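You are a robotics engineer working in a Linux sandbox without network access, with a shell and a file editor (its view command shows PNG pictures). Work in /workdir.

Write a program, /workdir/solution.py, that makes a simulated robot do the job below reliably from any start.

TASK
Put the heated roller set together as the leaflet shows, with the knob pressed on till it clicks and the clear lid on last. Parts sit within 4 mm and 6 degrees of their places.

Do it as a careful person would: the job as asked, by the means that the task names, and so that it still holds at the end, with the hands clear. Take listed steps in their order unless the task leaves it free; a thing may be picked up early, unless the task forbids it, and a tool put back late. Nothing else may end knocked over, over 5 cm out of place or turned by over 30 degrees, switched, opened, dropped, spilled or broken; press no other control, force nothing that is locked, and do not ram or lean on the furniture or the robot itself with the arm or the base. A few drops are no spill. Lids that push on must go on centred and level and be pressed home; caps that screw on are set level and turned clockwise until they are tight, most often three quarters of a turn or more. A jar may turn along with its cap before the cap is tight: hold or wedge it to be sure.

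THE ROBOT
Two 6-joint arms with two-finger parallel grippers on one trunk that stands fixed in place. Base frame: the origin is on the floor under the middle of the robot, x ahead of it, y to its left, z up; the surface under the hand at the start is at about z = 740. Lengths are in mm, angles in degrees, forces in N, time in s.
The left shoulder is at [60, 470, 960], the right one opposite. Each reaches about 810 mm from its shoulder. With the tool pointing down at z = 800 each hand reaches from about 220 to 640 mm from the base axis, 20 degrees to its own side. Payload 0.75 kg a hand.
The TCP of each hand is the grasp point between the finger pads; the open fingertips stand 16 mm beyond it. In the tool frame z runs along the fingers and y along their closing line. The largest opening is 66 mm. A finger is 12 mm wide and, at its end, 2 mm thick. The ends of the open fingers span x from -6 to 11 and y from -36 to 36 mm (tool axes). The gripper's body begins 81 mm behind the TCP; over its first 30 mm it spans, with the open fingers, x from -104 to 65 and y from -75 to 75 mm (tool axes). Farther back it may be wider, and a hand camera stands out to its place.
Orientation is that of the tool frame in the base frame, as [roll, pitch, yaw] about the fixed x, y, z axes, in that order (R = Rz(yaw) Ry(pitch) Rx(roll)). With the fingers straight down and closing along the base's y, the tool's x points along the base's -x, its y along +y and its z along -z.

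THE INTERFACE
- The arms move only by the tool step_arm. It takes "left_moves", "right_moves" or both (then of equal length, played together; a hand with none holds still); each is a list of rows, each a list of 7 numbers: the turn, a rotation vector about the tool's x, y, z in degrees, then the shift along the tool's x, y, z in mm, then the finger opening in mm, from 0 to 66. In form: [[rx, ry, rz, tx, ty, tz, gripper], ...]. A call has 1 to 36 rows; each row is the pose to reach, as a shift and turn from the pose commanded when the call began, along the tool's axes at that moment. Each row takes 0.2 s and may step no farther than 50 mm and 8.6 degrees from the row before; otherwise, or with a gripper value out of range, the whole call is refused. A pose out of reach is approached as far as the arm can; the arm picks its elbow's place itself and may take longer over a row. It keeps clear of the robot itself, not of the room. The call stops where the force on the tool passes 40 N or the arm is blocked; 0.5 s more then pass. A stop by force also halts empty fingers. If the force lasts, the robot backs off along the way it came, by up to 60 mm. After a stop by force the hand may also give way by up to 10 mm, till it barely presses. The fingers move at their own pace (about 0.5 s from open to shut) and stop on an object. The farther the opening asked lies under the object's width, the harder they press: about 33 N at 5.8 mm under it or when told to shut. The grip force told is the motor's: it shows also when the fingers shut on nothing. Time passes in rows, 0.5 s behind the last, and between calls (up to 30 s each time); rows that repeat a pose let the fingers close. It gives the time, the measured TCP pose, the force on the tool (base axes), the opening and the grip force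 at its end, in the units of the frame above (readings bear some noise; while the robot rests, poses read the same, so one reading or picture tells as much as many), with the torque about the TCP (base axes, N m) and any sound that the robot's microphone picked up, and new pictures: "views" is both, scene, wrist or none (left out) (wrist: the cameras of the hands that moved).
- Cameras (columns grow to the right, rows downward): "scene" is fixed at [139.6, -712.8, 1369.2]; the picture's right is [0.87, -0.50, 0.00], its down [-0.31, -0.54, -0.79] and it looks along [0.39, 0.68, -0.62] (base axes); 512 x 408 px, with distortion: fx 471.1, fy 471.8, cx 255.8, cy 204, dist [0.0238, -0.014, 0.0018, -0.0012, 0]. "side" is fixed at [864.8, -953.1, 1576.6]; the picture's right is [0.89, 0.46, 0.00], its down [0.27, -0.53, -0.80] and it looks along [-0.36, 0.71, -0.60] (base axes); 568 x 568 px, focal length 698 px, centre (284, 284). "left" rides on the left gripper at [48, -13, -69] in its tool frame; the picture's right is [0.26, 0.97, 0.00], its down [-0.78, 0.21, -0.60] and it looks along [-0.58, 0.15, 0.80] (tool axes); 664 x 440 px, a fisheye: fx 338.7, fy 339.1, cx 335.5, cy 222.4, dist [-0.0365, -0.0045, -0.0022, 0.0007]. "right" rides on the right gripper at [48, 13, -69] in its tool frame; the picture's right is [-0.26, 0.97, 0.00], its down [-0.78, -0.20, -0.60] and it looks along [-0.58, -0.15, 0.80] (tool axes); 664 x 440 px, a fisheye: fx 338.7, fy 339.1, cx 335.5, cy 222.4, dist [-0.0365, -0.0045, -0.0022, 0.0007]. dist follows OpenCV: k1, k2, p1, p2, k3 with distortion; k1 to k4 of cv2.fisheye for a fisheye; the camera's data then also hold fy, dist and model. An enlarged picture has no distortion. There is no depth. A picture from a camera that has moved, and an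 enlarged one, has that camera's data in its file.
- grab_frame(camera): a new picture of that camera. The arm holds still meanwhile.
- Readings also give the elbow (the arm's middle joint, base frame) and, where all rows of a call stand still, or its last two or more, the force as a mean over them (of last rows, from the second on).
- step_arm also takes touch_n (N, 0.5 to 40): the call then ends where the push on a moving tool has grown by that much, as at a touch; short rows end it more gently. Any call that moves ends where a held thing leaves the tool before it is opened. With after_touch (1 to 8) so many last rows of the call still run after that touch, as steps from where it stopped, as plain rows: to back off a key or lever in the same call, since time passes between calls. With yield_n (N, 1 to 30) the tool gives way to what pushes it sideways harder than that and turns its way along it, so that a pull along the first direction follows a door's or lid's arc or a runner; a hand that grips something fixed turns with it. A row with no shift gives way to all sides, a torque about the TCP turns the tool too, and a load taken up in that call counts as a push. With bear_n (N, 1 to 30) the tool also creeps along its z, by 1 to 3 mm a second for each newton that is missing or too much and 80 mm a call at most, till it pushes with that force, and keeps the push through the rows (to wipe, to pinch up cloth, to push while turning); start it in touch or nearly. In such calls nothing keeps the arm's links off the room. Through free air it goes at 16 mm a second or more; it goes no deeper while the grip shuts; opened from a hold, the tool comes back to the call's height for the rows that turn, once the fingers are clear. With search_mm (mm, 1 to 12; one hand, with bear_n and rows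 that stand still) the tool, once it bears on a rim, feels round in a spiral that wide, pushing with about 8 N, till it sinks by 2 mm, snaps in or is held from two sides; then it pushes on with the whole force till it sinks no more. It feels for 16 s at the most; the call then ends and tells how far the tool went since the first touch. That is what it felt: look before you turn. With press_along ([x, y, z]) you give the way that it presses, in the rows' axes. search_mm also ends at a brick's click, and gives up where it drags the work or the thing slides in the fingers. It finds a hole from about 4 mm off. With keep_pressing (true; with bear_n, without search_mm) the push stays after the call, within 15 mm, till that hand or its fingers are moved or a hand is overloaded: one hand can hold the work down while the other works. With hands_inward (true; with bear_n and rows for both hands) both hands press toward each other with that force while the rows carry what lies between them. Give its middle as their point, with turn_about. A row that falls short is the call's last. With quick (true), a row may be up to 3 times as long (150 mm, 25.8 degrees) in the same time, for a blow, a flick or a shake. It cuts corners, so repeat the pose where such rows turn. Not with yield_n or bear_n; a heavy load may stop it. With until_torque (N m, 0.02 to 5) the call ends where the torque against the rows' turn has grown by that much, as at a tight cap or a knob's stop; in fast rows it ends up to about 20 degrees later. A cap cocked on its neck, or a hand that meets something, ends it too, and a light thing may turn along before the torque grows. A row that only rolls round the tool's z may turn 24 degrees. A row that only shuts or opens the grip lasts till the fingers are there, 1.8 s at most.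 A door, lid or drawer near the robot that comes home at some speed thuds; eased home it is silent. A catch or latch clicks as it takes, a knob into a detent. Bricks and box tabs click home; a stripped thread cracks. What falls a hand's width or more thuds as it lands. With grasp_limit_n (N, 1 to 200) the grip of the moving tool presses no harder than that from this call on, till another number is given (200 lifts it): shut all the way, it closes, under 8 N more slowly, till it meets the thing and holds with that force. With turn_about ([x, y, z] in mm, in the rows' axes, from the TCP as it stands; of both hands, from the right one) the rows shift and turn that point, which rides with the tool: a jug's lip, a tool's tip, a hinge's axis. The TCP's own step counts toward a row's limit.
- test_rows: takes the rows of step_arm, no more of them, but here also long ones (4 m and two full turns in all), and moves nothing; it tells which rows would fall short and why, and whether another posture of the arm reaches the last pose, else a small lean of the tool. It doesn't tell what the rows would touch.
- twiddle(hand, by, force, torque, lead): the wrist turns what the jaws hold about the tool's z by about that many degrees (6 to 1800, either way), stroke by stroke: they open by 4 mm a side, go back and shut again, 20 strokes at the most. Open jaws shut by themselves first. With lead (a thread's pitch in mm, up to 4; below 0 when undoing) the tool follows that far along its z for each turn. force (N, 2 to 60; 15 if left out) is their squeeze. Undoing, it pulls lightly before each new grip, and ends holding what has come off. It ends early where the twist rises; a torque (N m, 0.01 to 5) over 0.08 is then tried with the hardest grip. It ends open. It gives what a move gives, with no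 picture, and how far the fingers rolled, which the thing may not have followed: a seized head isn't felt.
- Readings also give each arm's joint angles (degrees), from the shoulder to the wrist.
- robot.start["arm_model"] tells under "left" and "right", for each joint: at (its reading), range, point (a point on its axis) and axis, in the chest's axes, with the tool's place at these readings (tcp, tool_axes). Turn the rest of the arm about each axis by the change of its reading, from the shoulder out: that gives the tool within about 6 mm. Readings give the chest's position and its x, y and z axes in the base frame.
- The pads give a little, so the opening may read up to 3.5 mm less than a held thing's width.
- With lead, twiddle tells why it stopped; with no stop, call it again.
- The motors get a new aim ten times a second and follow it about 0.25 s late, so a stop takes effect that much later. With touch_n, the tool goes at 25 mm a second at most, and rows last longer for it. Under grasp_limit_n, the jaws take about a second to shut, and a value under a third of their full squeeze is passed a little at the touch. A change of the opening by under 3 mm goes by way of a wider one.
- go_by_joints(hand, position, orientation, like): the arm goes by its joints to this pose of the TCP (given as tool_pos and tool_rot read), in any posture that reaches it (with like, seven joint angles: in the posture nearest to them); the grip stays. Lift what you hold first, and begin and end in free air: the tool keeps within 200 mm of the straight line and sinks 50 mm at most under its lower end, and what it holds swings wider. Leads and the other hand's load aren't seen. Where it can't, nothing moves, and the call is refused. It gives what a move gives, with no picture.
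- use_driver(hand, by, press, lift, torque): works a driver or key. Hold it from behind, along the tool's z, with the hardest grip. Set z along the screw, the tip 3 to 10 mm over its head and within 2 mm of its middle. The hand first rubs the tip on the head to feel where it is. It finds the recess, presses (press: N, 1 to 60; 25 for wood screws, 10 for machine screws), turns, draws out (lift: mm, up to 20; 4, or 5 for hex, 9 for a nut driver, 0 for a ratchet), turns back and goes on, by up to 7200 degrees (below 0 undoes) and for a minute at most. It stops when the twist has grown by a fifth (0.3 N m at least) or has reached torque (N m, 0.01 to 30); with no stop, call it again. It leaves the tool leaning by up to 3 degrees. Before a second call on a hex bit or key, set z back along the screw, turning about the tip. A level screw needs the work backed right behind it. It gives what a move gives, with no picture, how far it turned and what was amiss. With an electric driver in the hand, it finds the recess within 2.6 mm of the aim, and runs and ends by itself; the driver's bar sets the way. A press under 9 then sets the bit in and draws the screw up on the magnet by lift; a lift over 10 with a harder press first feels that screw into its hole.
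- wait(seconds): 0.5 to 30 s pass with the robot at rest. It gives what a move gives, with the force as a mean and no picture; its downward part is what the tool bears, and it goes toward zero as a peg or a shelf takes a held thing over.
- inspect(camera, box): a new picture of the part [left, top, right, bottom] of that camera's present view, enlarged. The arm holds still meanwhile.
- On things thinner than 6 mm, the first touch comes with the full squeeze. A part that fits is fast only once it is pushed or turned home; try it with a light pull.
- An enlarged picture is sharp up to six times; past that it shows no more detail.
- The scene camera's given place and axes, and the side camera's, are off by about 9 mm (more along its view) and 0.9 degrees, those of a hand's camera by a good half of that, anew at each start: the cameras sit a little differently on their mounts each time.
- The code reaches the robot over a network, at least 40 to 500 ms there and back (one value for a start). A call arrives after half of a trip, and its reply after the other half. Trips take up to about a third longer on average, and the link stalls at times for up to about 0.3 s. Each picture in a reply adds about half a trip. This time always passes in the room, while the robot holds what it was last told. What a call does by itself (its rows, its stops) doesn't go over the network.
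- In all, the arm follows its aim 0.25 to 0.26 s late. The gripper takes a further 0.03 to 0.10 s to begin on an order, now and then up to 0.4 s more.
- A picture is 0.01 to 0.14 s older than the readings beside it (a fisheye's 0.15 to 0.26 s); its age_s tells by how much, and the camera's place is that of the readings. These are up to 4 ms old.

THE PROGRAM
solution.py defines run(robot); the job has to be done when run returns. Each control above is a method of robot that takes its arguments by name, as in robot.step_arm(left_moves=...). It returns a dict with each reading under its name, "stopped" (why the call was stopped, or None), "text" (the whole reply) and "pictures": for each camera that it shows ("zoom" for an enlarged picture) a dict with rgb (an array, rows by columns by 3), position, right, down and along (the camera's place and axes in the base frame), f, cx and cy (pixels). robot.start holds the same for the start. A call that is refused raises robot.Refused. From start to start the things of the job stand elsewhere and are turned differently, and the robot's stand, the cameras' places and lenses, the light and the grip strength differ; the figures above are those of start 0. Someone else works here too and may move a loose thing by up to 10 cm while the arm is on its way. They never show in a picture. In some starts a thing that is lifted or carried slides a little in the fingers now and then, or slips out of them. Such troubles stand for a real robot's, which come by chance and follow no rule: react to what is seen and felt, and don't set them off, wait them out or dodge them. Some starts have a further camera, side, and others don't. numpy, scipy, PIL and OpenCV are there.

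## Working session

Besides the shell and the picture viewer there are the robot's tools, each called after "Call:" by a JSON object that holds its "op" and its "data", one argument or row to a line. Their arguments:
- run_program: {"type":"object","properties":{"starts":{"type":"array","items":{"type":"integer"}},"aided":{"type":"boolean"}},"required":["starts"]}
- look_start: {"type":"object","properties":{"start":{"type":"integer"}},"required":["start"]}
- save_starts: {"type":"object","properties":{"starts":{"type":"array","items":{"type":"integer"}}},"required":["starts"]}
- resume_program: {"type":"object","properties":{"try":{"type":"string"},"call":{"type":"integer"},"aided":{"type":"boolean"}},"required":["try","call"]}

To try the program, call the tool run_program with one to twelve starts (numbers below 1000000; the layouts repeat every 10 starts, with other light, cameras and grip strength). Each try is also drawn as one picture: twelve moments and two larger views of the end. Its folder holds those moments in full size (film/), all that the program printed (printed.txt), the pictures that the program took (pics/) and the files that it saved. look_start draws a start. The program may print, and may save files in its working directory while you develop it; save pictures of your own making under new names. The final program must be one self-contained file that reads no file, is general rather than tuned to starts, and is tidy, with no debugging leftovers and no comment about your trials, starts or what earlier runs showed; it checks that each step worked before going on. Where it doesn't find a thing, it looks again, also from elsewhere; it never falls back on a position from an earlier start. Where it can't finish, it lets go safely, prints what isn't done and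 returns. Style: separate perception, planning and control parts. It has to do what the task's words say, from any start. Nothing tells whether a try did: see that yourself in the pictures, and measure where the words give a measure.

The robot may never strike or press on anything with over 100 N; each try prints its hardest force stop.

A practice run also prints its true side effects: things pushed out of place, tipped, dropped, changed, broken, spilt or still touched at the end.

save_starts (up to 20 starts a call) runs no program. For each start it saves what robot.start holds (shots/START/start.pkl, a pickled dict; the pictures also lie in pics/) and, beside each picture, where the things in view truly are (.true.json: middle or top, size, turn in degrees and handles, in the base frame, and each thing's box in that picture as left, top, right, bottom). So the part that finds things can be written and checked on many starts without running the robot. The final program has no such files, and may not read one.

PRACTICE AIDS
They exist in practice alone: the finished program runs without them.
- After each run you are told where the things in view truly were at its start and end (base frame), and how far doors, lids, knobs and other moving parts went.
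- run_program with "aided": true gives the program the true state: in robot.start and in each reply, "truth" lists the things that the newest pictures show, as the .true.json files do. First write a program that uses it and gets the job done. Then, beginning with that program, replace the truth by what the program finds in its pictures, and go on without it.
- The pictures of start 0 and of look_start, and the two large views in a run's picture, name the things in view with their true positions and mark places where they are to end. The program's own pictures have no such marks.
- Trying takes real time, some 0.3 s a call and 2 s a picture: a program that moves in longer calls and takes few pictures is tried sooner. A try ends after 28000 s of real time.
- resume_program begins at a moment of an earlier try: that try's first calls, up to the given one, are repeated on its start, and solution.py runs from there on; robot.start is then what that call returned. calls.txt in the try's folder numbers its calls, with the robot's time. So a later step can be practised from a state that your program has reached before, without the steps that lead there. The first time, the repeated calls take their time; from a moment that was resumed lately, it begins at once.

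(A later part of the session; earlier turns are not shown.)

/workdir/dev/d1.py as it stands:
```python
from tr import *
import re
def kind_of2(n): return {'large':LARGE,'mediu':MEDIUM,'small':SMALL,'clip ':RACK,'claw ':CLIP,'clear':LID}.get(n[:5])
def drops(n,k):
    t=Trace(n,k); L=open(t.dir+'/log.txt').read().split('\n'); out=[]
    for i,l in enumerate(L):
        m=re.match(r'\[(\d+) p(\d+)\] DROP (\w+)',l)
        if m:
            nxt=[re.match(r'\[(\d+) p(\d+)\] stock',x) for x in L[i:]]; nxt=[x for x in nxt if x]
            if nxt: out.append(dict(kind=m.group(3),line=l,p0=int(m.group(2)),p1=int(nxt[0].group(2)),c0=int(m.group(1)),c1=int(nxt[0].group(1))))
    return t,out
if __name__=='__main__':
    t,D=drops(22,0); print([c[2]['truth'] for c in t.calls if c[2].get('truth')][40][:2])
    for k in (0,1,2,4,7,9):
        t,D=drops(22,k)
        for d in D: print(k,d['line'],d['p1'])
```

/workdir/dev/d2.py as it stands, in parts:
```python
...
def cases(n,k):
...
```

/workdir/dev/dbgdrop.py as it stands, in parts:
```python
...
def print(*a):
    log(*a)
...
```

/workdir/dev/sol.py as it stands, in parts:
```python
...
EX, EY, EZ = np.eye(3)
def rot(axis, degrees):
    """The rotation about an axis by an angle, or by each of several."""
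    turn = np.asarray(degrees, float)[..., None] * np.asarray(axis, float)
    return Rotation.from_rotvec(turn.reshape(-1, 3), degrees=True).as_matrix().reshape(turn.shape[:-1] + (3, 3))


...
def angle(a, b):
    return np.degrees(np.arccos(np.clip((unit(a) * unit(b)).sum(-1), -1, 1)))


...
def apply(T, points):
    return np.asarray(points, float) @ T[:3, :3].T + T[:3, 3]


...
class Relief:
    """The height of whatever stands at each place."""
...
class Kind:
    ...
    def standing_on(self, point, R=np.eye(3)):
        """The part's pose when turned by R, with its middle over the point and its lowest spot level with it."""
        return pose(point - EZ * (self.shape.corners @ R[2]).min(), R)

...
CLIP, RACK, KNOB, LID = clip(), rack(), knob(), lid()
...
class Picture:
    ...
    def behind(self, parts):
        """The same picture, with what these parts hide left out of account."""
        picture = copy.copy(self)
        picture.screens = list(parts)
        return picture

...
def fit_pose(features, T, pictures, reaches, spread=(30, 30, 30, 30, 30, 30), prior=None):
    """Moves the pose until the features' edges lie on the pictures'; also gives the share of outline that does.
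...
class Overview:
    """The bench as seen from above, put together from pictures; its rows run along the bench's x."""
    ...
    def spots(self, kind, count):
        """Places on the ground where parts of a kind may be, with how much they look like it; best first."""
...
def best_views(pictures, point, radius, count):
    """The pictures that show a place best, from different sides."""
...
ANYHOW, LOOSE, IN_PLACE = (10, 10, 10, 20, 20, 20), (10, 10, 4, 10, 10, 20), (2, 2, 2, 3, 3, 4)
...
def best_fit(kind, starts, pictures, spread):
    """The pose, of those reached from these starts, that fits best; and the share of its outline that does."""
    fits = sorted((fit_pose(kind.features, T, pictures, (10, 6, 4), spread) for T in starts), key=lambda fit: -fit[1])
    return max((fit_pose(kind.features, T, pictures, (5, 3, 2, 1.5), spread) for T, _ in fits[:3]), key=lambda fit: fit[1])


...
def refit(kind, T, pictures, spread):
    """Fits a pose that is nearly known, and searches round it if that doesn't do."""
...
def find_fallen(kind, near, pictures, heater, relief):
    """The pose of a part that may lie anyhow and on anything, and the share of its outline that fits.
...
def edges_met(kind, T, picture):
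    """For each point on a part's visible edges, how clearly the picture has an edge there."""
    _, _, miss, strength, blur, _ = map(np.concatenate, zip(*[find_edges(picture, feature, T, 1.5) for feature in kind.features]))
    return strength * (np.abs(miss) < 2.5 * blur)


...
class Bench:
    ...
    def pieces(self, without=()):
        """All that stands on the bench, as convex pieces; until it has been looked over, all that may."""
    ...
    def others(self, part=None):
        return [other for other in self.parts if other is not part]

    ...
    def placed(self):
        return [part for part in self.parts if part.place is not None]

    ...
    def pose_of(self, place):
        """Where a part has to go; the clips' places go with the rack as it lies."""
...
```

```bash
cd /workdir && cat src/80_job*; cat dev/dbg.py dev/drop.py; cat dev/d2.py
```

```text
# ======================================================================================
# The job
# ======================================================================================

class Setback(Exception):
    """A step didn't go as planned; the job goes on from what is seen afterwards."""


class Job:
    """Decides what to do next from what is known of the bench, does it and checks it."""

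    TRIES = 5

    def __init__(self, robot):
        self.arms = [Arm(robot, side) for side in SIDE_SIGN]
        self.models = [arm.model for arm in self.arms]
        self.bench = Bench(pose((500, 0, TABLE_HEIGHT - TABLE_LEVEL)))
        self.out, self.held, self.in_hand, self.taken_from = set(self.arms), None, None, None
        self.setbacks, self.surveys, self.lost_at = collections.Counter(), 0, self.bench.heater

    # Getting about

    def relief(self):
        return Relief(self.bench.pieces(without=[self.held]))

    def travel(self, arm, q, opening=None):
        """Takes an arm over all things to these joint angles, with the other arm out of the way."""
        for other in self.out - {arm}:
            self.park(other)
        self.out.add(arm)
        self.swing(arm, q, opening)

    def swing(self, arm, q, opening=None):
        points = hand_points(arm.side, arm.width)
        if opening is not None:
            points = np.r_[points, hand_points(arm.side, opening)]
        if self.held:
            points = np.r_[points, apply(self.in_hand, self.held.kind.shape.edge)]
        path = plan_path(arm.model, arm.joints, q, points, self.relief())
        arm.follow(path, None if opening is None else np.where(np.arange(len(path)) < len(path) // 2, arm.opening, opening))

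    def park(self, arm):
        self.swing(arm, inverse(arm.side, pose((280, 420 * SIDE_SIGN[arm.side], 1050), hand_turn(0))))
        self.out.discard(arm)

    # Looking

    def view(self, arm, q):
        self.travel(arm, q, FULL_OPENING)
        return arm.look()

    def survey(self, arm):
        return [self.view(arm, q) for q in survey_views(arm.model, self.bench, self.surveys)]

    def get_bearings(self):
        """Finds the heater, measures both arms against it and finds the leaflet and the parts."""
        bench, sightings, pictures = self.bench, [], []

        def sight(arm, q, shift, turn):
            pictures.append(self.view(arm, q))
            T = find_heater(pictures[-1], bench.heater, shift, turn)
            if T is not None:
                sightings.append((arm.side, arm.joints, inv(pictures[-1].pose) @ T))
                bench.frame = bench.heater = calibrate(sightings, dict(zip(SIDE_SIGN, self.models)), bench.heater if sightings[1:] else T)
            return T is not None

        for arm in self.arms:
            arm.regain(arm.joints)
        if not any(sight(arm, q, 280, 45) for arm in self.arms for q in lookouts(arm.side)):
            raise Setback("the heater isn't to be seen")
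        for arm in self.arms:
            if sum(sight(arm, q, 50, 6) for q in calibration_views(arm.model, bench.heater, 10)) < 5:
                raise Setback("the %s hand's camera sees too little of the heater" % arm.side)
            pictures += self.survey(arm)
        for picture in pictures:
            picture.place()
        overview = Overview(pictures, bench)
        bench.leaflet = overview.leaflet()
        find_parts(overview, bench)

    def heater_views(self, arm, radius):
        """Pictures from three sides of what lies within the radius of the deck's middle."""
        middle = apply(self.bench.heater, 30 * EZ)
        return [self.view(arm, q) for q in close_views(arm.model, arm.joints, middle, radius, self.relief(), 3)]

    def take_stock(self):
        """Looks over the whole bench, from other places than last time, and finds the heater and the loose parts anew."""
        self.surveys += 1
        bench, former, pictures = self.bench, self.bench.loose(), []
        for arm in sorted(self.arms, key=lambda arm: arm not in self.out):
            pictures += self.heater_views(arm, 200) + self.survey(arm)
        views = [picture.behind(bench.parts) for picture in best_views(pictures, bench.heater[:3, 3], 100, 3)]
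        sightings = itertools.chain((refit_heater(picture, bench.heater) for picture in views),
                                    (find_heater(picture, bench.heater, 120, 30) for picture in views))
        bench.move_heater(next((T for T in sightings if T is not None), bench.heater))
        bench.parts = bench.placed()
        find_parts(Overview(pictures, bench), bench, former, self.lost_at)
        print('stock', '; '.join('%s t%.0f %.2f' % (p, angle(p.pose[:3, 2], EZ), p.share) for p in bench.loose()), bench.open_places())  #D

    def close_ups(self, part, count):
        """Enlarged pictures of a part from different sides, by the arm that sees it best."""
        arm = min(self.arms, key=lambda arm: norm(part.middle - shoulder(arm.side)) - 100 * (arm in self.out))
        pictures = []
        for q in close_views(arm.model, arm.joints, part.middle, part.kind.radius, self.relief(), count):
            picture = self.view(arm, q)
            pictures.append(picture if part.kind is LID else arm.zoom(picture, part.middle, part.kind.radius + 20))
        return [picture.behind(self.bench.others(part)) for picture in pictures]

    def examine(self, part):
        """Makes sure of how a loose part lies."""
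        pictures, part.examined = self.close_ups(part, 3), True
        if pictures:
            T, part.share = knob_pose(part.pose, pictures) if part.kind is KNOB else refit(part.kind, part.pose, pictures, LOOSE)
            if part.share < 0.75 and part.kind is not KNOB:
                lying, _ = find_pose(part.kind, pose(self.bench.on_ground(part.middle), part.pose[:3, :3]), pictures)
                fallen = find_fallen(part.kind, T, pictures, self.bench.heater, Relief(self.bench.pieces(without=[part])))
                T, part.share = max((T, part.share), (lying, agreement(part.kind, lying, pictures)), fallen, key=lambda fit: fit[1])
            print('examined', part, offset(part.pose, T), 't%.0f %.2f' % (angle(T[:3, 2], EZ), part.share))  #D
            part.move_to(T)
        if part.share < 0.5:
            self.bench.doubted.append(part)
            raise Setback("the %s isn't as it seemed" % part)

    def local_shift(self, picture):
        """What takes places on the heater to where this picture has them; follows the heater if it has moved."""
        seen = refit_heater(picture.behind(self.bench.parts), self.bench.heater)
        if seen is None:
            print('  heater not seen')  #D
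            return np.eye(4)
        off = offset(self.bench.heater, seen)
        print('  heater', off)  #D
        self.bench.move_heater(nudged(self.bench.heater, off * ramp(np.hypot(norm(off[:2]), 1.5 * off[5]), 0.5, 3)))
        return seen @ inv(self.bench.heater)

    def check_hold(self, arm):
        """Measures how the held part lies in the fingers; gives the picture."""
        kind, picture = self.held.kind, arm.look()
        if arm.empty:
            raise Setback("the %s has slipped out" % kind.name)
        T, share = pose_in_hand(kind, self.in_hand, picture)
        print("  hold", offset(self.in_hand, T), "%.2f w %.1f" % (share, arm.width))  #D
        if share > 0.4:
            self.in_hand = T
        self.held.move_to(arm.tool @ self.in_hand)
        return picture

    def check_place(self, picture, part, place):
        """Whether a part sits in its place: by this picture or, where that leaves a doubt, by closer ones."""
        shift, expected = self.local_shift(picture), part.pose
        T, share = refit(part.kind, shift @ expected, [picture.behind(self.bench.others(part))], IN_PLACE)
        part.move_to(inv(shift) @ T)
        print("  left", part.kind.misfit(part.pose, self.bench.pose_of(place)), "%.2f" % share)  #D
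        if share < 0.6 or not self.bench.sits(part, place):
            part.move_to(expected)
            T, share = refit(part.kind, expected, self.close_ups(part, 3), IN_PLACE)
            part.move_to(T)
            print("  left again", part.kind.misfit(part.pose, self.bench.pose_of(place)), "%.2f" % share)  #D
        return share > 0.45 and self.bench.sits(part, place, SEEING_ERROR)

    def check_all(self):
        """Looks whether the rollers and the clips, and so the rack under them, are still in their places."""
        pictures = self.heater_views(min(self.arms, key=lambda arm: arm not in self.out), 130)
        for part in (part for part in self.bench.placed() if part.kind.colour in TINTS):
            seen = Part(part.kind, *refit(part.kind, part.pose, [p.behind(self.bench.others(part)) for p in pictures], IN_PLACE))
            print("  all", part.place, part.kind.misfit(seen.pose, self.bench.pose_of(part.place)), "%.2f" % seen.share)  #D
            if seen.share < 0.45 or not self.bench.sits(seen, part.place):
                T, share = refit(part.kind, part.pose, self.close_ups(part, 3), IN_PLACE)
                part.move_to(T)
                print("  all again", part.kind.misfit(part.pose, self.bench.pose_of(part.place)), "%.2f" % share)  #D
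                if share < 0.3 or share > 0.55 and not self.bench.sits(part, part.place, SEEING_ERROR):
                    part.place = None
        if self.bench.open_places()[1:]:
            raise Setback("a part has left its place")

    # Handling

    def pick(self, arm, part, tool):
        """Takes a part with the tool at this pose; doesn't if it lies otherwise than was planned for."""
        kind, before = part.kind, part.pose
        self.travel(arm, arm.model.joints(tool @ pose(-STAND_OFF * EZ)), kind.grip_width + PICK_ROOM)
        T, share = refit(kind, before, [arm.look().behind(self.bench.others(part))], (8, 8, 1.5, 4, 4, 12))
        off = offset(before, T)
        print("pick", part, arm.side, "lean %.0f" % angle(tool[:3, 2], -EZ), off, "%.2f" % share)  #D
        if share < 0.55 and not (part.examined and share > 0.35):
            if part.examined:
                raise Setback("the %s isn't there" % part)
            self.examine(part)
            return False
        part.move_to(T)
        if norm(off[:3]) > 5 or norm(off[3:]) > 10:
            return False
        tool = T @ inv(before) @ tool
        arm.glide(tool @ pose(-22 * EZ))
        arm.settle(tool @ pose(-22 * EZ), (1.5, 1.5, 1.5))
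        arm.glide(tool, 8)
        arm.settle(tool, (1.0, 1.2, 1.5), tries=3)
        arm.set_opening(0)
        print("  width %.1f" % arm.width, offset(tool, arm.tool))  #D
        if abs(arm.width - kind.grip_width + 1) > 1.5 + kind.grip_width / 8:
            arm.set_opening(kind.grip_width + PICK_ROOM)
            arm.glide(tool @ pose(-STAND_OFF * EZ), free=False)
            raise Setback("the fingers missed the %s" % part)
        self.held, self.in_hand, self.taken_from = part, inv(arm.tool) @ T, T
        arm.glide(shifted(arm.tool, 30 * EZ), free=False)
        self.check_hold(arm)
        return True

    def lower(self, arm, target, entry):
        """Lines the held part up over a pose and lowers it there; gives how far above it has stuck."""
        foot = self.held.kind.foot(target)
        frame, radii = self.in_hand @ inv(target) @ foot, [1.2, 2.2, 3.2] if entry else []

        def tool_at(height):
            return shifted(foot, EZ * height) @ inv(frame)

        def height():
            return (arm.tool @ frame)[2, 3] - foot[2, 3]

        arm.glide(tool_at(entry + 4), 8)
        arm.settle(shifted(foot, EZ * (entry + 4)), (0.7, 1.5, 0.8) if entry else (1.5, 2, 1.5), frame, tries=5)
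        print("  over", offset(shifted(foot, EZ * (entry + 4)), arm.tool @ frame), arm.joints[2].round())  #D
        for aim, enough in ((entry - 7, entry - 3.5), (0, 2.0), (-3, 2.0)):
            if height() > enough > 0:
                arm.glide(tool_at(aim), 8, free=False)
                print("  at %.0f" % aim, offset(foot, arm.tool @ frame))  #D
                while radii and height() > max(enough, self.held.kind.slack - 2):
                    arm.wiggle(tool_at(height() - 7), radii.pop(0))
                    print("  WIGGLE", offset(foot, arm.tool @ frame))  #D
                if height() > max(aim, 0) + 6:
                    break
        return height()

    def press_home(self, arm):
        """Pushes the held knob down, harder and harder, until it clicks."""
        for force in (6, 12, 16, 20, 24, 28):
            if not arm.clicked:
                arm.bear(self.in_hand, force)
                print("  press", force, offset(self.bench.pose_of(15), arm.tool @ self.in_hand)[:3], arm.force)  #D
        arm.bear(self.in_hand, 0)
        return arm.clicked

    def let_go(self, arm):
        part, self.held, self.lost_at = self.held, None, self.held.pose
        arm.set_opening(max(part.kind.release_opening, arm.width + 6))
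        arm.glide(shifted(arm.tool, 45 * EZ), 10, free=False)

    def best_pose(self, arm, goals):
        """Of these goals for the held part and their twins, the pose that the arm reaches best, and its cost."""
        options = np.array([goal.pose for goal in goals])[:, None] @ self.held.kind.twins
        cost = hold_cost(arm.model, self.held.kind, options @ inv(self.in_hand), self.relief(), goals[0].on_ground)
        cost += np.array([[goal.cost] for goal in goals])
        return options.reshape(-1, 4, 4)[cost.argmin()], cost.min()

    def hover(self, arm, place):
        """Brings the held part over its place; gives the pose to lower it to, or None if the grip doesn't allow one."""
        for _ in range(4):
            target, cost = self.best_pose(arm, goals_in_place(self.bench, place))
            if not np.isfinite(cost):
                break
            before, relative = self.in_hand, inv(self.bench.pose_of(place)) @ target
            tool = shifted(target, EZ * (self.held.kind.entry + 12)) @ inv(before)
            way = offset(arm.tool, tool)
            if norm(way[:2]) < 6 and norm(way[3:]) < 5:
                arm.glide(tool, 10, free=False)
            else:
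                self.travel(arm, arm.model.joints(tool))
            shift = self.local_shift(self.check_hold(arm))
            if norm(offset(before, self.in_hand) / (4, 4, 4, 6, 6, 6)) < 1:
                return shift @ self.bench.pose_of(place) @ relative
        return None

    def insert(self, arm, place):
        """Puts the held part into its place; doesn't if it is held in a way that won't do."""
        part, kind = self.held, self.held.kind
        for aside in np.r_[np.zeros((2, 3)), disc(1.8, 0, sides=3) @ rot(EZ, 60 * self.setbacks[place])]:
            target, arm.clicked = self.hover(arm, place), False
            if target is None:
                return False
            height = self.lower(arm, shifted(target, aside), kind.entry)
            if height < kind.slack and (kind is not KNOB or self.press_home(arm)):
                part.move_to(self.bench.pose_of(place))
                self.let_go(arm)
                if kind is not KNOB and not self.check_place(arm.look(), part, place):
                    raise Setback("the %s doesn't sit in its place" % part)
                part.place = place
                return True
            print("  JAM %.1f" % height)  #D
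            arm.glide(shifted(target, EZ * (kind.entry + 12)) @ inv(self.in_hand), 10, free=False)
        raise Setback("the %s sticks above its place" % kind.name)

    def set_down(self, arm, planned=None):
        """Stands the held part on the mat: as planned if that can still be done, else wherever it can."""
        part, kind = self.held, self.held.kind
        target, cost = self.best_pose(arm, [planned]) if planned else (None, np.inf)
        for turns in (kind.uprights, kind.rests):
            if cost > AWKWARD:
                goals = [Goal(self.taken_from, True, AWKWARD)] + goals_on_mat(self.bench, kind, self.relief(), turns, 12)
                target, cost = self.best_pose(arm, goals)
        self.travel(arm, arm.model.joints(shifted(target, 15 * EZ) @ inv(self.in_hand)))
        self.check_hold(arm)
        self.lower(arm, target, 0)
        part.move_to(target)
        part.examined = False
        self.let_go(arm)

    # The steps in their order

    def fill(self, place):
        """Gets a part into this place, moving it or its neighbours to better spots first where that is needed."""
        kind = PLACES[place][0]
        for _ in range(12):
            move = plan_next(self.models, self.bench, place)
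            if move is None:
                raise Setback("no %s is to be seen" % kind.name)
            part, feasible = move.part, np.isfinite(move.cost)
            print('plan', place, part, '%.1f' % move.cost, feasible and ('via' if move.end.on_ground else 'direct'))  #D
            if not part.examined and (part.kind is KNOB or part.share < 0.7 or part in self.bench.strays() or not feasible):
                self.examine(part)
            elif not feasible:
                raise Setback("the %s can't be got at" % part)
            elif self.pick(arm := self.arms[move.arm], part, move.tool):
                if not move.end.on_ground and self.insert(arm, place):
                    return
                self.set_down(arm, move.end if move.end.on_ground else None)
        raise Setback("the %s won't go into its place" % kind.name)

    def next_place(self):
        """The leaflet's next place; of those for one kind, the farthest first."""
        vacant = self.bench.open_places()
        kinds = [PLACES[place][0] for place in vacant]
        ready = [place for place, kind in zip(vacant, kinds) if self.setbacks[place] < self.TRIES
                 and not (kind is CLIP and RACK in kinds) and not (kind is LID and len(vacant) > 1)]
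        ready = [place for place in ready if PLACES[place][0] is PLACES[ready[0]][0]]
        return max(ready, key=lambda place: min(norm(self.bench.pose_of(place)[:3, 3] - shoulder(side)) for side in SIDE_SIGN), default=None)

    def recover(self):
        """Frees the arms and the hands after a setback."""
        for arm in self.arms:
            if not arm.aim_known:
                arm.come_free()
        for arm in self.out if self.held else ():
            if arm.empty:
                self.bench.parts.remove(self.held)
                self.held, self.lost_at = None, arm.tool @ self.in_hand
            else:
                self.set_down(arm)

    def assemble(self):
        """Fills the places one by one; after a setback, or while parts are missing, it first takes stock."""
        upset = any(self.bench.missing().values())
        while (place := self.next_place()) is not None:
            try:
                if upset:
                    self.recover()
                    self.take_stock()
                    upset = False
                    continue
                if PLACES[place][0] is LID:
                    self.check_all()
                self.fill(place)
            except (Setback, Stopped) as trouble:
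                print("SETBACK:", place, trouble)  #D
                self.setbacks[place] += 1
                upset = True

    def finish(self):
        """Puts down whatever is still held and takes both hands away from the bench."""
        for _ in range(self.TRIES):
            with contextlib.suppress(Setback, Stopped):
                self.recover()
                for arm in list(self.out):
                    self.park(arm)
                return


def run(robot):
    job = Job(robot)
    try:
        job.get_bearings()
        job.assemble()
    except (Setback, Stopped) as trouble:
        print("Gave up: %s." % trouble)
    job.finish()
    undone = collections.Counter(PLACES[place][0].name for place in job.bench.open_places())
    print("Not in place: " + ", ".join("%d x %s" % item[::-1] for item in undone.items()) if undone else "The set is put together.")
# ---- development harness ----
import pickle,glob,os,sys,builtins,copy,time,re
np.set_printoptions(suppress=True,precision=1,linewidth=200)
_LOG=open('log.txt','w'); _PICS=[]; _CALLS=[]; _STATES={}; _J=[]
KINDS={x.name:x for x in (LARGE,MEDIUM,SMALL,CLIP,RACK,KNOB,LID)}
def log(*a):
    builtins.print('[%d p%d]'%(len(_CALLS),len(_PICS)),*a,file=_LOG,flush=True)
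def print(*a):
    log(*a)
class _Robot:
    def __init__(s,r): s._r=r; s.start=r.start; s.Refused=r.Refused
    def __getattr__(s,n):
        f=getattr(s._r,n)
        def g(**k):
            x=f(**k); _CALLS.append((n,{a:b for a,b in k.items()},{a:b for a,b in x.items() if a!='pictures'}))
            t=[l for l in x.get('text','').split('\n') if re.search('sound|heard|click|thud|stop',l,re.I)]
            if t: log('TEXT',' | '.join(t)[:400])
            return x
        return g
_pi=Picture.__init__
def _pinit(s,data,model,joints,opening):
    _pi(s,data,model,joints,opening)
    if not _J: return
    j=_J[0]; n=len(_PICS); cv2.imwrite('p%03d.jpg'%n,np.asarray(data['rgb'])[...,::-1],[1,97,cv2.IMWRITE_JPEG_SAMPLING_FACTOR,cv2.IMWRITE_JPEG_SAMPLING_FACTOR_444])
    _PICS.append(dict(data={a:b for a,b in data.items() if a!='rgb'},side=model.side,joints=joints,opening=opening,call=len(_CALLS),state=_state(j)))
Picture.__init__=_pinit
def _state(j):
    return copy.deepcopy(dict(errors=[m.errors for m in j.models],lag=[(a.lag.weights,a.lag.doubt) for a in j.arms],aim=[(a.aim,a.aim_known,a.opening) for a in j.arms],
        heater=j.bench.heater,frame=j.bench.frame,leaflet=j.bench.leaflet,parts=[(p.kind.name,p.pose,p.share,p.place) for p in j.bench.parts],out=[a.side for a in j.out],
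        held=j.bench.parts.index(j.held) if j.held in j.bench.parts else None,in_hand=j.in_hand,call=len(_CALLS),clock=_CALLS[-1][2].get('clock',-1) if _CALLS else 0))
def _restore(j,S):
    for a,e,l,m in zip(j.arms,S['errors'],S['lag'],S['aim']):
        a.model.correct(e); a.lag.weights,a.lag.doubt=l; a.aim,a.aim_known,a.opening=m
    j.bench.heater,j.bench.leaflet=S['heater'],S['leaflet']; j.bench.parts=[]; j.bench.frame=S.get('frame',S['heater'])
    for n,T,s,pl in S['parts']: p=Part(KINDS[n],T,s); p.place=pl; j.bench.parts.append(p)
    j.out={a for a in j.arms if a.side in S['out']}; j.held=None if S['held'] is None else j.bench.parts[S['held']]; j.in_hand=S['in_hand']
_ji=Job.__init__
def _jinit(s,robot): _ji(s,robot); _J.append(s)
Job.__init__=_jinit
_gb=Job.get_bearings
def _get(s):
    st=s.arms[0].robot.start
    if st['clock']>0:
        best=None
        for f in glob.glob('/workdir/runs/*_start%s*/states.pkl'%re.search(r'start(\d+)',os.getcwd()).group(1)):
            for S in pickle.load(open(f,'rb')).values():
                if abs(S['clock']-st['clock'])<0.02: best=S
        _restore(s,best); log('resumed',best['call']); return
    _gb(s)
    log('heater',s.bench.heater[:3,3],heading(s.bench.heater[:3,0]).round(1),[m.errors for m in s.models])
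    log('; '.join('%s t%.0f %.2f'%(p,angle(p.pose[:3,2],EZ),p.share) for p in s.bench.parts))
Job.get_bearings=_get
_pk=Job.pick
def _pick(s,*a):
    _STATES[len(_CALLS)]=_state(s); return _pk(s,*a)
Job.pick=_pick
_run=run
def run(robot):
    t0=time.time()
    try: _run(_Robot(robot))
    except BaseException:
        import traceback; log(traceback.format_exc()); raise
    finally:
        pickle.dump(_STATES,open('states.pkl','wb')); pickle.dump(dict(pics=_PICS,calls=_CALLS,end=_state(_J[0])),open('trace.pkl','wb')); log('real %.0f s'%(time.time()-t0))
        L=open('log.txt').read(); builtins.print('setbacks',L.count('SETBACK'),'jams',L.count('JAM'),L.split('\n')[-3][-90:],L.split('\n')[-2])

# ---- drop injection ----
_rng=np.random.default_rng(int(re.search(r'start(\d+)',os.getcwd()).group(1)))
_P={'large roller':0.2,'medium roller':0.2,'small roller':0.2,'clip':0.35,'rack':0.5,'knob':0.5,'lid':0.7}
_sw=Job.swing; _N=collections.Counter()
def _swing(s,arm,q,opening=None):
    if s.held and arm.opening==0 and norm(arm.model.tool(q)[:3,3]-arm.tool[:3,3])>60 and _rng.random()<_P[s.held.kind.name]*0.3**_N[s.held.kind.name]*(1.5 if s.held.kind.round and s.held.kind is not KNOB else 1):
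        f=arm.follow; _N[s.held.kind.name]+=1
        def g(path,op=None,**k):
            n=len(path); at=int(_rng.integers(max(1,n//5),n)); path=np.r_[path,path[-1:],path[-1:]][:at+2]
            f(path,np.where(np.arange(len(path))<at-1,0,min(66,arm.width+14)),free=False)
            log('DROP',s.held.kind.name,'row',at,'of',n,(arm.tool@s.in_hand)[:3,3])
            arm._send([arm.aim]*3,[arm.opening]*3); arm.set_opening(0); arm.aim,arm.aim_known=arm.joints,False
            raise Stopped('injected')
        arm.follow=g
        try: _sw(s,arm,q,opening)
        finally: del arm.follow
    else: _sw(s,arm,q,opening)
Job.swing=_swing
from d1 import *
import sys
np.set_printoptions(suppress=True,precision=1)
def cases(n,k):
    t,D=drops(n,k); seen=set()
    for d in D:
        if d['p1'] in seen or d['p1']>=len(t.pics): continue
        seen.add(d['p1'])
        B,M=t.bench(t.pics[d['p1']-1]['state']); B.heater=t.pics[d['p1']]['state']['heater']; Sd=t.pics[d['p0']-1]['state']
        kind=[K for K in KINDS.values() if K.name.startswith(d['kind'])][0]
        P=[t.pic(i) for i in range(d['p0'],d['p1'])]
        c=t.calls[d['c0']-1]; side='left' if 'left_moves' in c[1] else 'right'
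        q=np.delete(np.array(c[2][side+'_joint angles'],float),2); lost=M[side=='right'].tool(q)@Sd['in_hand']
        th={}
        for c in t.calls[d['c0']+3:d['c1']]:
            for x in c[2].get('truth') or []: th[tuple(np.round(np.array(x['centre'])/6))]=x
        yield d,kind,B,P,lost,list(th.values())
if __name__=='__main__':
  for k in sys.argv[2:]:
    k,*only=map(int,k.split(':'))
    for d,kind,B,P,lost,th in cases(int(sys.argv[1]),k):
        if only and d['p1'] not in only: continue
        t0=time.time(); former=B.loose(); B.parts=B.placed(); old=list(B.parts)
        find_parts(Overview(P,B),B,former,lost); line=[]
        for p in B.parts:
            if p in old: continue
            c=[(norm(p.middle-x['centre']),x) for x in th if kind_of2(x['name']) is p.kind]; e,x=min(c,key=lambda a:a[0]) if c else (-1,None)
            if e>16 or p in B.strays() or p.place is not None or p.share<0.65 or p.kind is KNOB and kind is KNOB: line.append('%s t%.0f %.2f e%.0f t%s pl%s'%(p,angle(p.pose[:3,2],EZ),p.share,e,x and x['tilt'],p.place))
        print(k,d['p1'],kind.name[:5],'%.0fs'%(time.time()-t0),line,{a.name:b for a,b in B.missing().items() if b},flush=True)
```

```bash
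cd /workdir/dev && cat d1.py tr.py | head -120; OMP_NUM_THREADS=1 python3 d2.py 23 10:174; grep -n "rack" ../runs/023_start10/log.txt | head -30
```

```text
from tr import *
import re
def kind_of2(n): return {'large':LARGE,'mediu':MEDIUM,'small':SMALL,'clip ':RACK,'claw ':CLIP,'clear':LID}.get(n[:5])
def drops(n,k):
    t=Trace(n,k); L=open(t.dir+'/log.txt').read().split('\n'); out=[]
    for i,l in enumerate(L):
        m=re.match(r'\[(\d+) p(\d+)\] DROP (\w+)',l)
        if m:
            nxt=[re.match(r'\[(\d+) p(\d+)\] stock',x) for x in L[i:]]; nxt=[x for x in nxt if x]
            if nxt: out.append(dict(kind=m.group(3),line=l,p0=int(m.group(2)),p1=int(nxt[0].group(2)),c0=int(m.group(1)),c1=int(nxt[0].group(1))))
    return t,out
if __name__=='__main__':
    t,D=drops(22,0); print([c[2]['truth'] for c in t.calls if c[2].get('truth')][40][:2])
    for k in (0,1,2,4,7,9):
        t,D=drops(22,k)
        for d in D: print(k,d['line'],d['p1'])
from data import *
KINDS={x.name:x for x in (LARGE,MEDIUM,SMALL,CLIP,RACK,KNOB,LID)}
class Trace:
    def __init__(s,n,k=''):
        s.dir=sorted(glob.glob('/workdir/runs/%03d_start%s'%(n,k if k!='' else '*')))[0]; s.__dict__.update(pickle.load(open(s.dir+'/trace.pkl','rb')))
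    def pic(s,i,final=False):
        p=s.pics[i]; S=s.end if final else p['state']
        d=dict(p['data'],rgb=cv2.imread(s.dir+'/p%03d.jpg'%i)[...,::-1].copy())
        x=Picture(d,ArmModel(p['side'],S['errors'][p['side']=='right']),p['joints'],p['opening']); x.S=p['state']; x.H=S['heater']; return x
    def bench(s,S):
        B=Bench(S['heater']); B.leaflet=S['leaflet']; B.frame=S.get('frame',S['heater'])
        for n,T,sh,pl in S['parts']: p=Part(KINDS[n],T,sh); p.place=pl; B.parts.append(p)
        return B,[ArmModel(a,e) for a,e in zip(SIDE_SIGN,S['errors'])]
    def view(s,i,scale=1,over=True,gamma=0.7):
        p=s.pic(i); S=p.S; im=overlay(p,[],np.eye(4),scale,gamma)
        if over:
            for k,(n,T,sh,pl) in enumerate(S['parts']):
                if k==S['held']: T=p.tool@S['in_hand']
                im=overlay(p,KINDS[n].features,T,scale,im=im)
        cv2.putText(im,str(i),(5,20),0,0.7,(255,255,0),2); return im
if __name__=='__main__':
    a=sys.argv[1:]; t=Trace(int(a[0]),a[1]); idx=[x for x in a[2:]]
    save(tile([t.view(int(i.rstrip('n')),over=not i.endswith('n')) for i in idx],2))
10 174 rack 26s ['rack at [535 -14 804] t8 0.75 e131 t138 plNone'] {}
2:[73 p33] lid at [541 383 799] t0 0.79; large roller at [ 555 -350  771] t1 0.97; large roller at [ 450 -190  779] t1 0.97; large roller at [ 438 -368  771] t0 0.88; large roller at [ 724 -191  757] t91 0.81; medium roller at [316 186 771] t0 0.92; medium roller at [ 558 -238  779] t1 0.94; medium roller at [ 636 -239  779] t0 0.85; small roller at [ 367 -369  751] t90 1.00; small roller at [ 595 -166  779] t0 1.00; small roller at [ 315 -216  772] t0 0.89; clip at [365 124 767] t1 0.96; clip at [403  36 767] t1 0.95; clip at [322  53 759] t0 0.89; clip at [573 267 767] t0 0.92; rack at [ 401 -106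  762] t1 0.96; knob at [326 309 754] t29 0.95
23:[152 p64] stock lid at [542 384 800] t0 0.74; large roller at [375 -14 779] t1 0.98; large roller at [ 438 -368  770] t0 0.88; large roller at [ 724 -191  756] t90 0.81; medium roller at [ 558 -238  778] t1 0.93; medium roller at [316 186 771] t0 0.86; medium roller at [ 635 -239  779] t1 0.86; small roller at [ 595 -166  779] t1 1.00; small roller at [ 366 -369  752] t91 0.96; small roller at [ 315 -217  771] t0 0.95; clip at [573 267 767] t0 0.97; clip at [322  53 759] t0 0.97; clip at [366 124 767] t1 0.96; clip at [403  36 768] t1 0.95; rack at [ 402 -106  763] t1 0.97; knob at [326 309 753] t34 0.98 [0, 1, 2, 4, 5, 6, 7, 8, 9, 10, 11, 12, 13, 14, 15, 16]
73:[286 p100] stock lid at [541 384 800] t0 0.90; large roller at [385 180 779] t0 0.92; medium roller at [315 186 771] t1 0.94; medium roller at [374  -2 779] t0 0.92; medium roller at [ 558 -238  779] t1 0.91; small roller at [ 595 -166  779] t1 1.00; small roller at [ 367 -369  752] t90 1.00; small roller at [ 315 -217  771] t0 0.96; clip at [572 267 767] t1 0.98; clip at [403  36 767] t1 0.97; clip at [365 124 767] t1 0.95; clip at [322  53 759] t1 0.94; rack at [ 402 -105  763] t1 0.93; knob at [326 309 754] t31 0.97 [0, 4, 5, 6, 7, 8, 9, 10, 11, 12, 13, 14, 15, 16]
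163:[488 p150] stock lid at [541 384 799] t0 0.81; small roller at [367 220 760] t90 0.99; clip at [403  36 767] t0 0.98; clip at [572 267 768] t0 0.97; clip at [366 124 767] t1 0.96; clip at [322  53 759] t1 0.94; rack at [ 401 -106  761] t1 0.91; knob at [326 310 753] t31 0.95 [7, 10, 11, 12, 13, 14, 15, 16]
175:[506 p154] plan 10 rack at [ 401 -106  761] 0.4 direct
176:[509 p155] pick rack at [ 401 -106  761] right lean 38 [-0.3  0.  -0.5  1.5  0.5  0.1] 0.97
179:[517 p156] DROP rack row 6 of 14 [532.6 -21.2 900.5]
```

```bash
cd /workdir/dev && sed -n 175,230p ../runs/023_start10/log.txt | cut -c1-260; OMP_NUM_THREADS=1 python3 tr.py 23 10 157n 158n 161n 162n 166n 167n
```

```text
[506 p154] plan 10 rack at [ 401 -106  761] 0.4 direct
[509 p155] pick rack at [ 401 -106  761] right lean 38 [-0.3  0.  -0.5  1.5  0.5  0.1] 0.97
[514 p155]   width 3.1 [ 0.1  0.8  0.3 -0.2 -0.   0.4]
[516 p156]   hold [-0.5  1.2  0.2 -1.5 -0.  -0.2] 0.89 w 3.1
[517 p156] DROP rack row 6 of 14 [532.6 -21.2 900.5]
[519 p156] SETBACK: 10 injected
[558 p174] stock lid at [542 385 801] t0 0.88; clip at [322  53 760] t0 0.98; clip at [573 267 768] t0 0.97; clip at [403  36 767] t0 0.97; clip at [366 124 768] t0 0.95; knob at [327 310 754] t34 0.97 [11, 12, 13, 14, 15, 16]
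[558 p174] plan 11 clip at [366 124 768] 0.8 direct
[561 p175] pick clip at [366 124 768] right lean 57 [-0.8 -0.5 -0.8 -1.1  0.1 -0.9] 0.95
[567 p175]   width 17.7 [ 1.   0.1  0.9  0.1 -0.  -0.2]
[569 p176]   hold [ 0.  -0.4 -0.1  0.4 -0.3  1.1] 0.74 w 17.7
[571 p176] DROP clip row 37 of 41 [577.3  -9.8 885.4]
[573 p176] SETBACK: 11 injected
[614 p194] stock lid at [541 385 799] t0 0.91; clip at [573 267 766] t0 0.94; clip at [322  53 759] t2 0.91; clip at [403  35 767] t2 0.90; clip at [567  -3 817] t5 0.71; knob at [326 309 754] t31 0.99 [11, 12, 13, 14, 15, 16]
[614 p194] plan 11 clip at [567  -3 817] 7.6 via
[623 p200] examined clip at [567  -3 817] [ -0.7   3.5  -5.5 -51.3   1.9  -1.8] t56 0.98
[623 p200] plan 11 clip at [567   0 812] inf False
[623 p200] SETBACK: 11 the clip at [567   0 812] can't be got at
[660 p218] stock lid at [541 384 799] t0 0.87; clip at [572 267 767] t0 0.98; clip at [403  36 767] t0 0.98; clip at [568   0 811] t56 0.97; clip at [322  53 759] t1 0.95; knob at [326 310 754] t31 0.93 [11, 12, 13, 14, 15, 16]
[660 p218] plan 11 clip at [568   0 811] inf False
[669 p224] examined clip at [568   0 811] [ 0.2 -0.7 -0.3 -0.3 -0.3 -0.5] t57 0.99
[669 p224] plan 11 clip at [568  -1 811] inf False
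[669 p224] SETBACK: 11 the clip at [568  -1 811] can't be got at
[706 p242] stock lid at [542 384 800] t0 0.80; clip at [567   0 811] t57 0.98; clip at [322  53 760] t0 0.97; clip at [573 267 767] t1 0.97; clip at [403  36 768] t1 0.97; knob at [326 309 753] t33 0.97 [11, 12, 13, 14, 15, 16]
[706 p242] plan 11 clip at [567   0 811] inf False
[715 p248] examined clip at [567   0 811] [-0.8  0.  -0.2  0.3  1.4 -1.7] t56 0.96
[715 p248] plan 11 clip at [567   0 811] inf False
[715 p248] SETBACK: 11 the clip at [567   0 811] can't be got at
[755 p266] stock lid at [541 384 800] t0 0.89; clip at [572 267 768] t1 0.96; clip at [568   0 811] t56 0.96; clip at [322  53 759] t1 0.95; clip at [403  36 767] t1 0.93; knob at [326 309 754] t32 0.99 [11, 12, 13, 14, 15, 16]
[755 p266] plan 11 clip at [568   0 811] inf False
[764 p272] examined clip at [568   0 811] [-1.  -0.2  0.7 -0.3 -0.5 -1.2] t56 0.98
[764 p272] plan 11 clip at [567   0 812] inf False
[764 p272] SETBACK: 11 the clip at [567   0 812] can't be got at
[801 p290] stock lid at [541 384 799] t0 0.87; clip at [402  36 768] t0 0.98; clip at [568   0 811] t57 0.98; clip at [573 267 767] t1 0.96; clip at [322  53 760] t1 0.93; knob at [326 310 753] t32 0.95 [11, 12, 13, 14, 15, 16]
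[801 p290] plan 12 clip at [568   0 811] inf False
[810 p296] examined clip at [568   0 811] [-0.9  0.4 -0.9  0.1  0.7 -0.5] t57 0.99
[810 p296] plan 12 clip at [567   0 810] inf False
[810 p296] SETBACK: 12 the clip at [567   0 810] can't be got at
[848 p314] stock lid at [541 384 800] t0 0.80; clip at [573 267 767] t0 0.98; clip at [568   0 811] t56 0.97; clip at [403  36 767] t0 0.96; clip at [322  53 758] t0 0.95; knob at [326 309 754] t34 0.96 [11, 12, 13, 14, 15, 16]
[848 p314] plan 12 clip at [568   0 811] inf False
[857 p320] examined clip at [568   0 811] [-1.  -0.5 -0.1  0.2 -0.6 -1. ] t56 0.96
[857 p320] plan 12 clip at [567  -1 811] inf False
[857 p320] SETBACK: 12 the clip at [567  -1 811] can't be got at
[896 p338] stock lid at [541 384 799] t0 0.90; clip at [402  36 767] t1 0.88; clip at [567   0 812] t57 0.98; clip at [321  53 759] t2 0.85; clip at [573 266 767] t0 0.96; knob at [326 309 754] t31 0.99 [11, 12, 13, 14, 15, 16]
[896 p338] plan 12 clip at [567   0 812] inf False
[905 p344] examined clip at [567   0 812] [-0.9  0.4 -0.4  0.7 -1.1 -0.1] t56 0.96
[905 p344] plan 12 clip at [566   0 811] inf False
[905 p344] SETBACK: 12 the clip at [566   0 811] can't be got at
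[942 p362] stock lid at [541 384 799] t0 0.86; clip at [403  36 768] t0 0.99; clip at [572 267 767] t1 0.98; clip at [568   0 811] t56 0.97; clip at [322  53 760] t1 0.94; knob at [326 310 754] t32 0.97 [11, 12, 13, 14, 15, 16]
[942 p362] plan 12 clip at [568   0 811] inf False
[951 p368] examined clip at [568   0 811] [-0.1 -0.6 -0.9 -0.5  0.2 -0.8] t56 0.99
[951 p368] plan 12 clip at [568  -1 811] inf False
[951 p368] SETBACK: 12 the clip at [568  -1 811] can't be got at
[988 p386] stock lid at [541 384 799] t0 0.90; clip at [568   0 811] t57 0.99; clip at [573 267 767] t1 0.97; clip at [322  53 760] t1 0.97; clip at [403  36 768] t1 0.94; knob at [327 309 753] t33 0.97 [11, 12, 13, 14, 15, 16]
[988 p386] plan 12 clip at [568   0 811] inf False
[997 p392] examined clip at [568   0 811] [-0.8 -0.4 -0.2  0.2  1.3 -1.4] t57 0.95
```

View /workdir/dev/m.png

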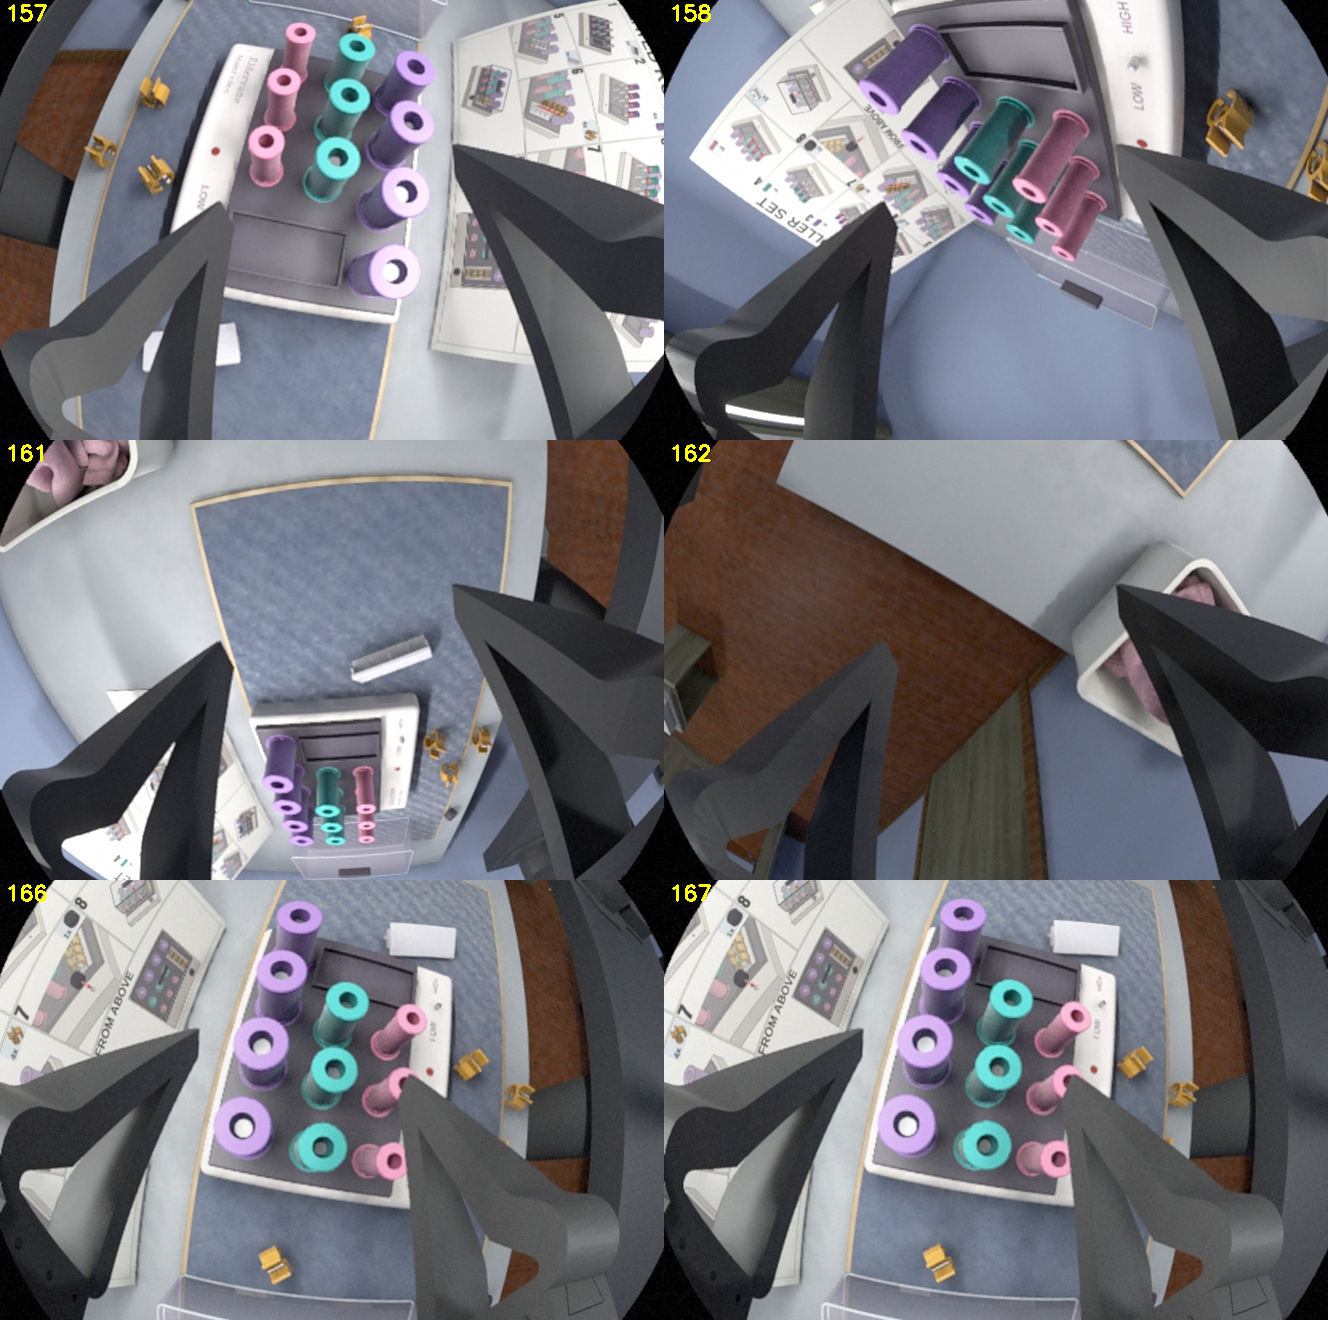

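```bash
cd /workdir/dev && cat > r1.py <<'EOF'
from d2 import *
def allshare(kind,T,pics):
    out=[]
    for p in pics:
        F,_=fit_pose(kind.features,T,[p],(3,2,1.5),(1,1,1,1,1,1)); m=edges_met(kind,F,p)
        if len(m)>10: out.append(m.mean())
    return np.round(out,2)
np.set_printoptions(precision=2)
for d,kind,B,P,lost,th in cases(23,10):
    if d['p1']!=174: continue
    views=[p.behind(B.placed()) for p in P]; T=B.pose_of(10); pics=best_views(views,apply(B.heater,20*EZ),90,6)
    F,s=find_fallen(RACK,lost,pics,B.heater,Relief(B.pieces()))
    print('false',F[:3,3],s,allshare(RACK,F,pics))
    print([x for x in th if 'rack' in x['name']])
    ov=Overview(P,B)
    for sc,spot in ov.spots(RACK,3):
        pics=best_views(views,spot[:3,3],0.6*RACK.radius,5)
        if not pics: continue
        turns=[spot[:3,:3]@rot(EZ,y)@R for y in (0,-12,12) for R in (np.eye(3),rot(EY,139),rot(EY,-139))]
        T,s=best_fit(RACK,[RACK.standing_on(spot[:3,3],R) for R in turns],pics,LOOSE)
        print(sc,spot[:3,3],T[:3,3],angle(T[:3,2],EZ),s,allshare(RACK,T,pics))
for k in (11,12,13,14,15,16,17,18,19):
    try: C=list(cases(23,k))
    except Exception: continue
    for d,kind,B,P,lost,th in C:
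        for r in B.parts:
            if r.kind is RACK and not any(p.kind is CLIP and p.place is not None for p in B.parts):
                views=[p.behind(B.others(r)) for p in P]; pics=best_views(views,r.middle,30,5)
                T,s=refit(RACK,r.pose,pics,LOOSE); print(k,d['p1'],r.place,'%.2f'%s,allshare(RACK,T,pics))
EOF
OMP_NUM_THREADS=1 python3 r1.py; ls ../runs | grep 023
```

```text
false [539.7  -14.16 802.52] 0.7469038883198247 [0.55 0.39 0.26 0.63 0.17 0.49]
[{'name': 'clip rack', 'centre': [477.0, -121.0, 758.0], 'size': [41.0, 92.0, 26.0], 'yaw': 110.0, 'tilt': 138, 'foot_top_z': [735.0, 782.0]}]
0.537095 [ 471.21 -114.6   747.71] [ 471.8  -120.66  758.68] 137.6673973699121 0.9551512914346275 [0.83 0.7  0.73 1.   0.8 ]
0.26634008 [508.73 -99.66 747.71] [ 511.93 -106.22  758.73] 137.39763814480935 0.4230823532854509 [0.3  0.29 0.37 0.4  0.41]
0.24560049 [ 433.68 -129.55  747.71] [ 437.47 -133.03  758.9 ] 137.46710456123193 0.4252544223022943 [0.36 0.27 0.39 0.38 0.43]
11 53 None 0.96 [0.75 0.85 0.91 0.83 0.73]
11 93 None 0.96 [0.83 0.82 0.86 0.84 0.53]
11 145 None 0.95 [0.88 0.86 0.82 0.73 0.88]
11 188 10 0.90 [0.93 0.64 0.84 0.86 0.85]
12 53 None 0.93 [0.96 0.82 0.74 0.53 0.95]
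12 98 None 0.90 [0.94 0.74 0.78]
12 131 None 0.92 [0.92 0.65 0.64 0.78 0.78]
12 173 None 0.97 [0.8  0.84 0.49 0.93 0.93]
13 64 None 0.92 [0.62 0.75 0.83 0.68 0.64]
13 91 None 0.99 [0.78 0.89 0.78 0.62]
13 119 None 0.94 [0.73 0.87 0.54 0.7  0.65]
13 139 None 0.89 [0.6  0.76 0.9  0.65 0.68]
13 174 None 0.93 [0.54 0.7  0.59 0.74]
16 60 None 0.96 [0.87 0.89 0.74 0.71 0.86]
16 84 None 0.96 [0.75 0.72 0.67 0.76 0.72]
16 118 None 0.97 [0.82 0.8  0.79 0.67 0.82]
16 166 None 0.96 [0.88 0.9  0.75 0.73 0.86]
18 68 None 0.91 [0.9  0.82 0.88 0.78 0.62]
18 106 None 0.92 [0.9  0.85 0.63 0.88 0.61]
18 144 None 0.93 [0.87 0.9  0.88 0.84 0.71]
023_start10
023_start11
023_start12
023_start13
023_start16
023_start18
```

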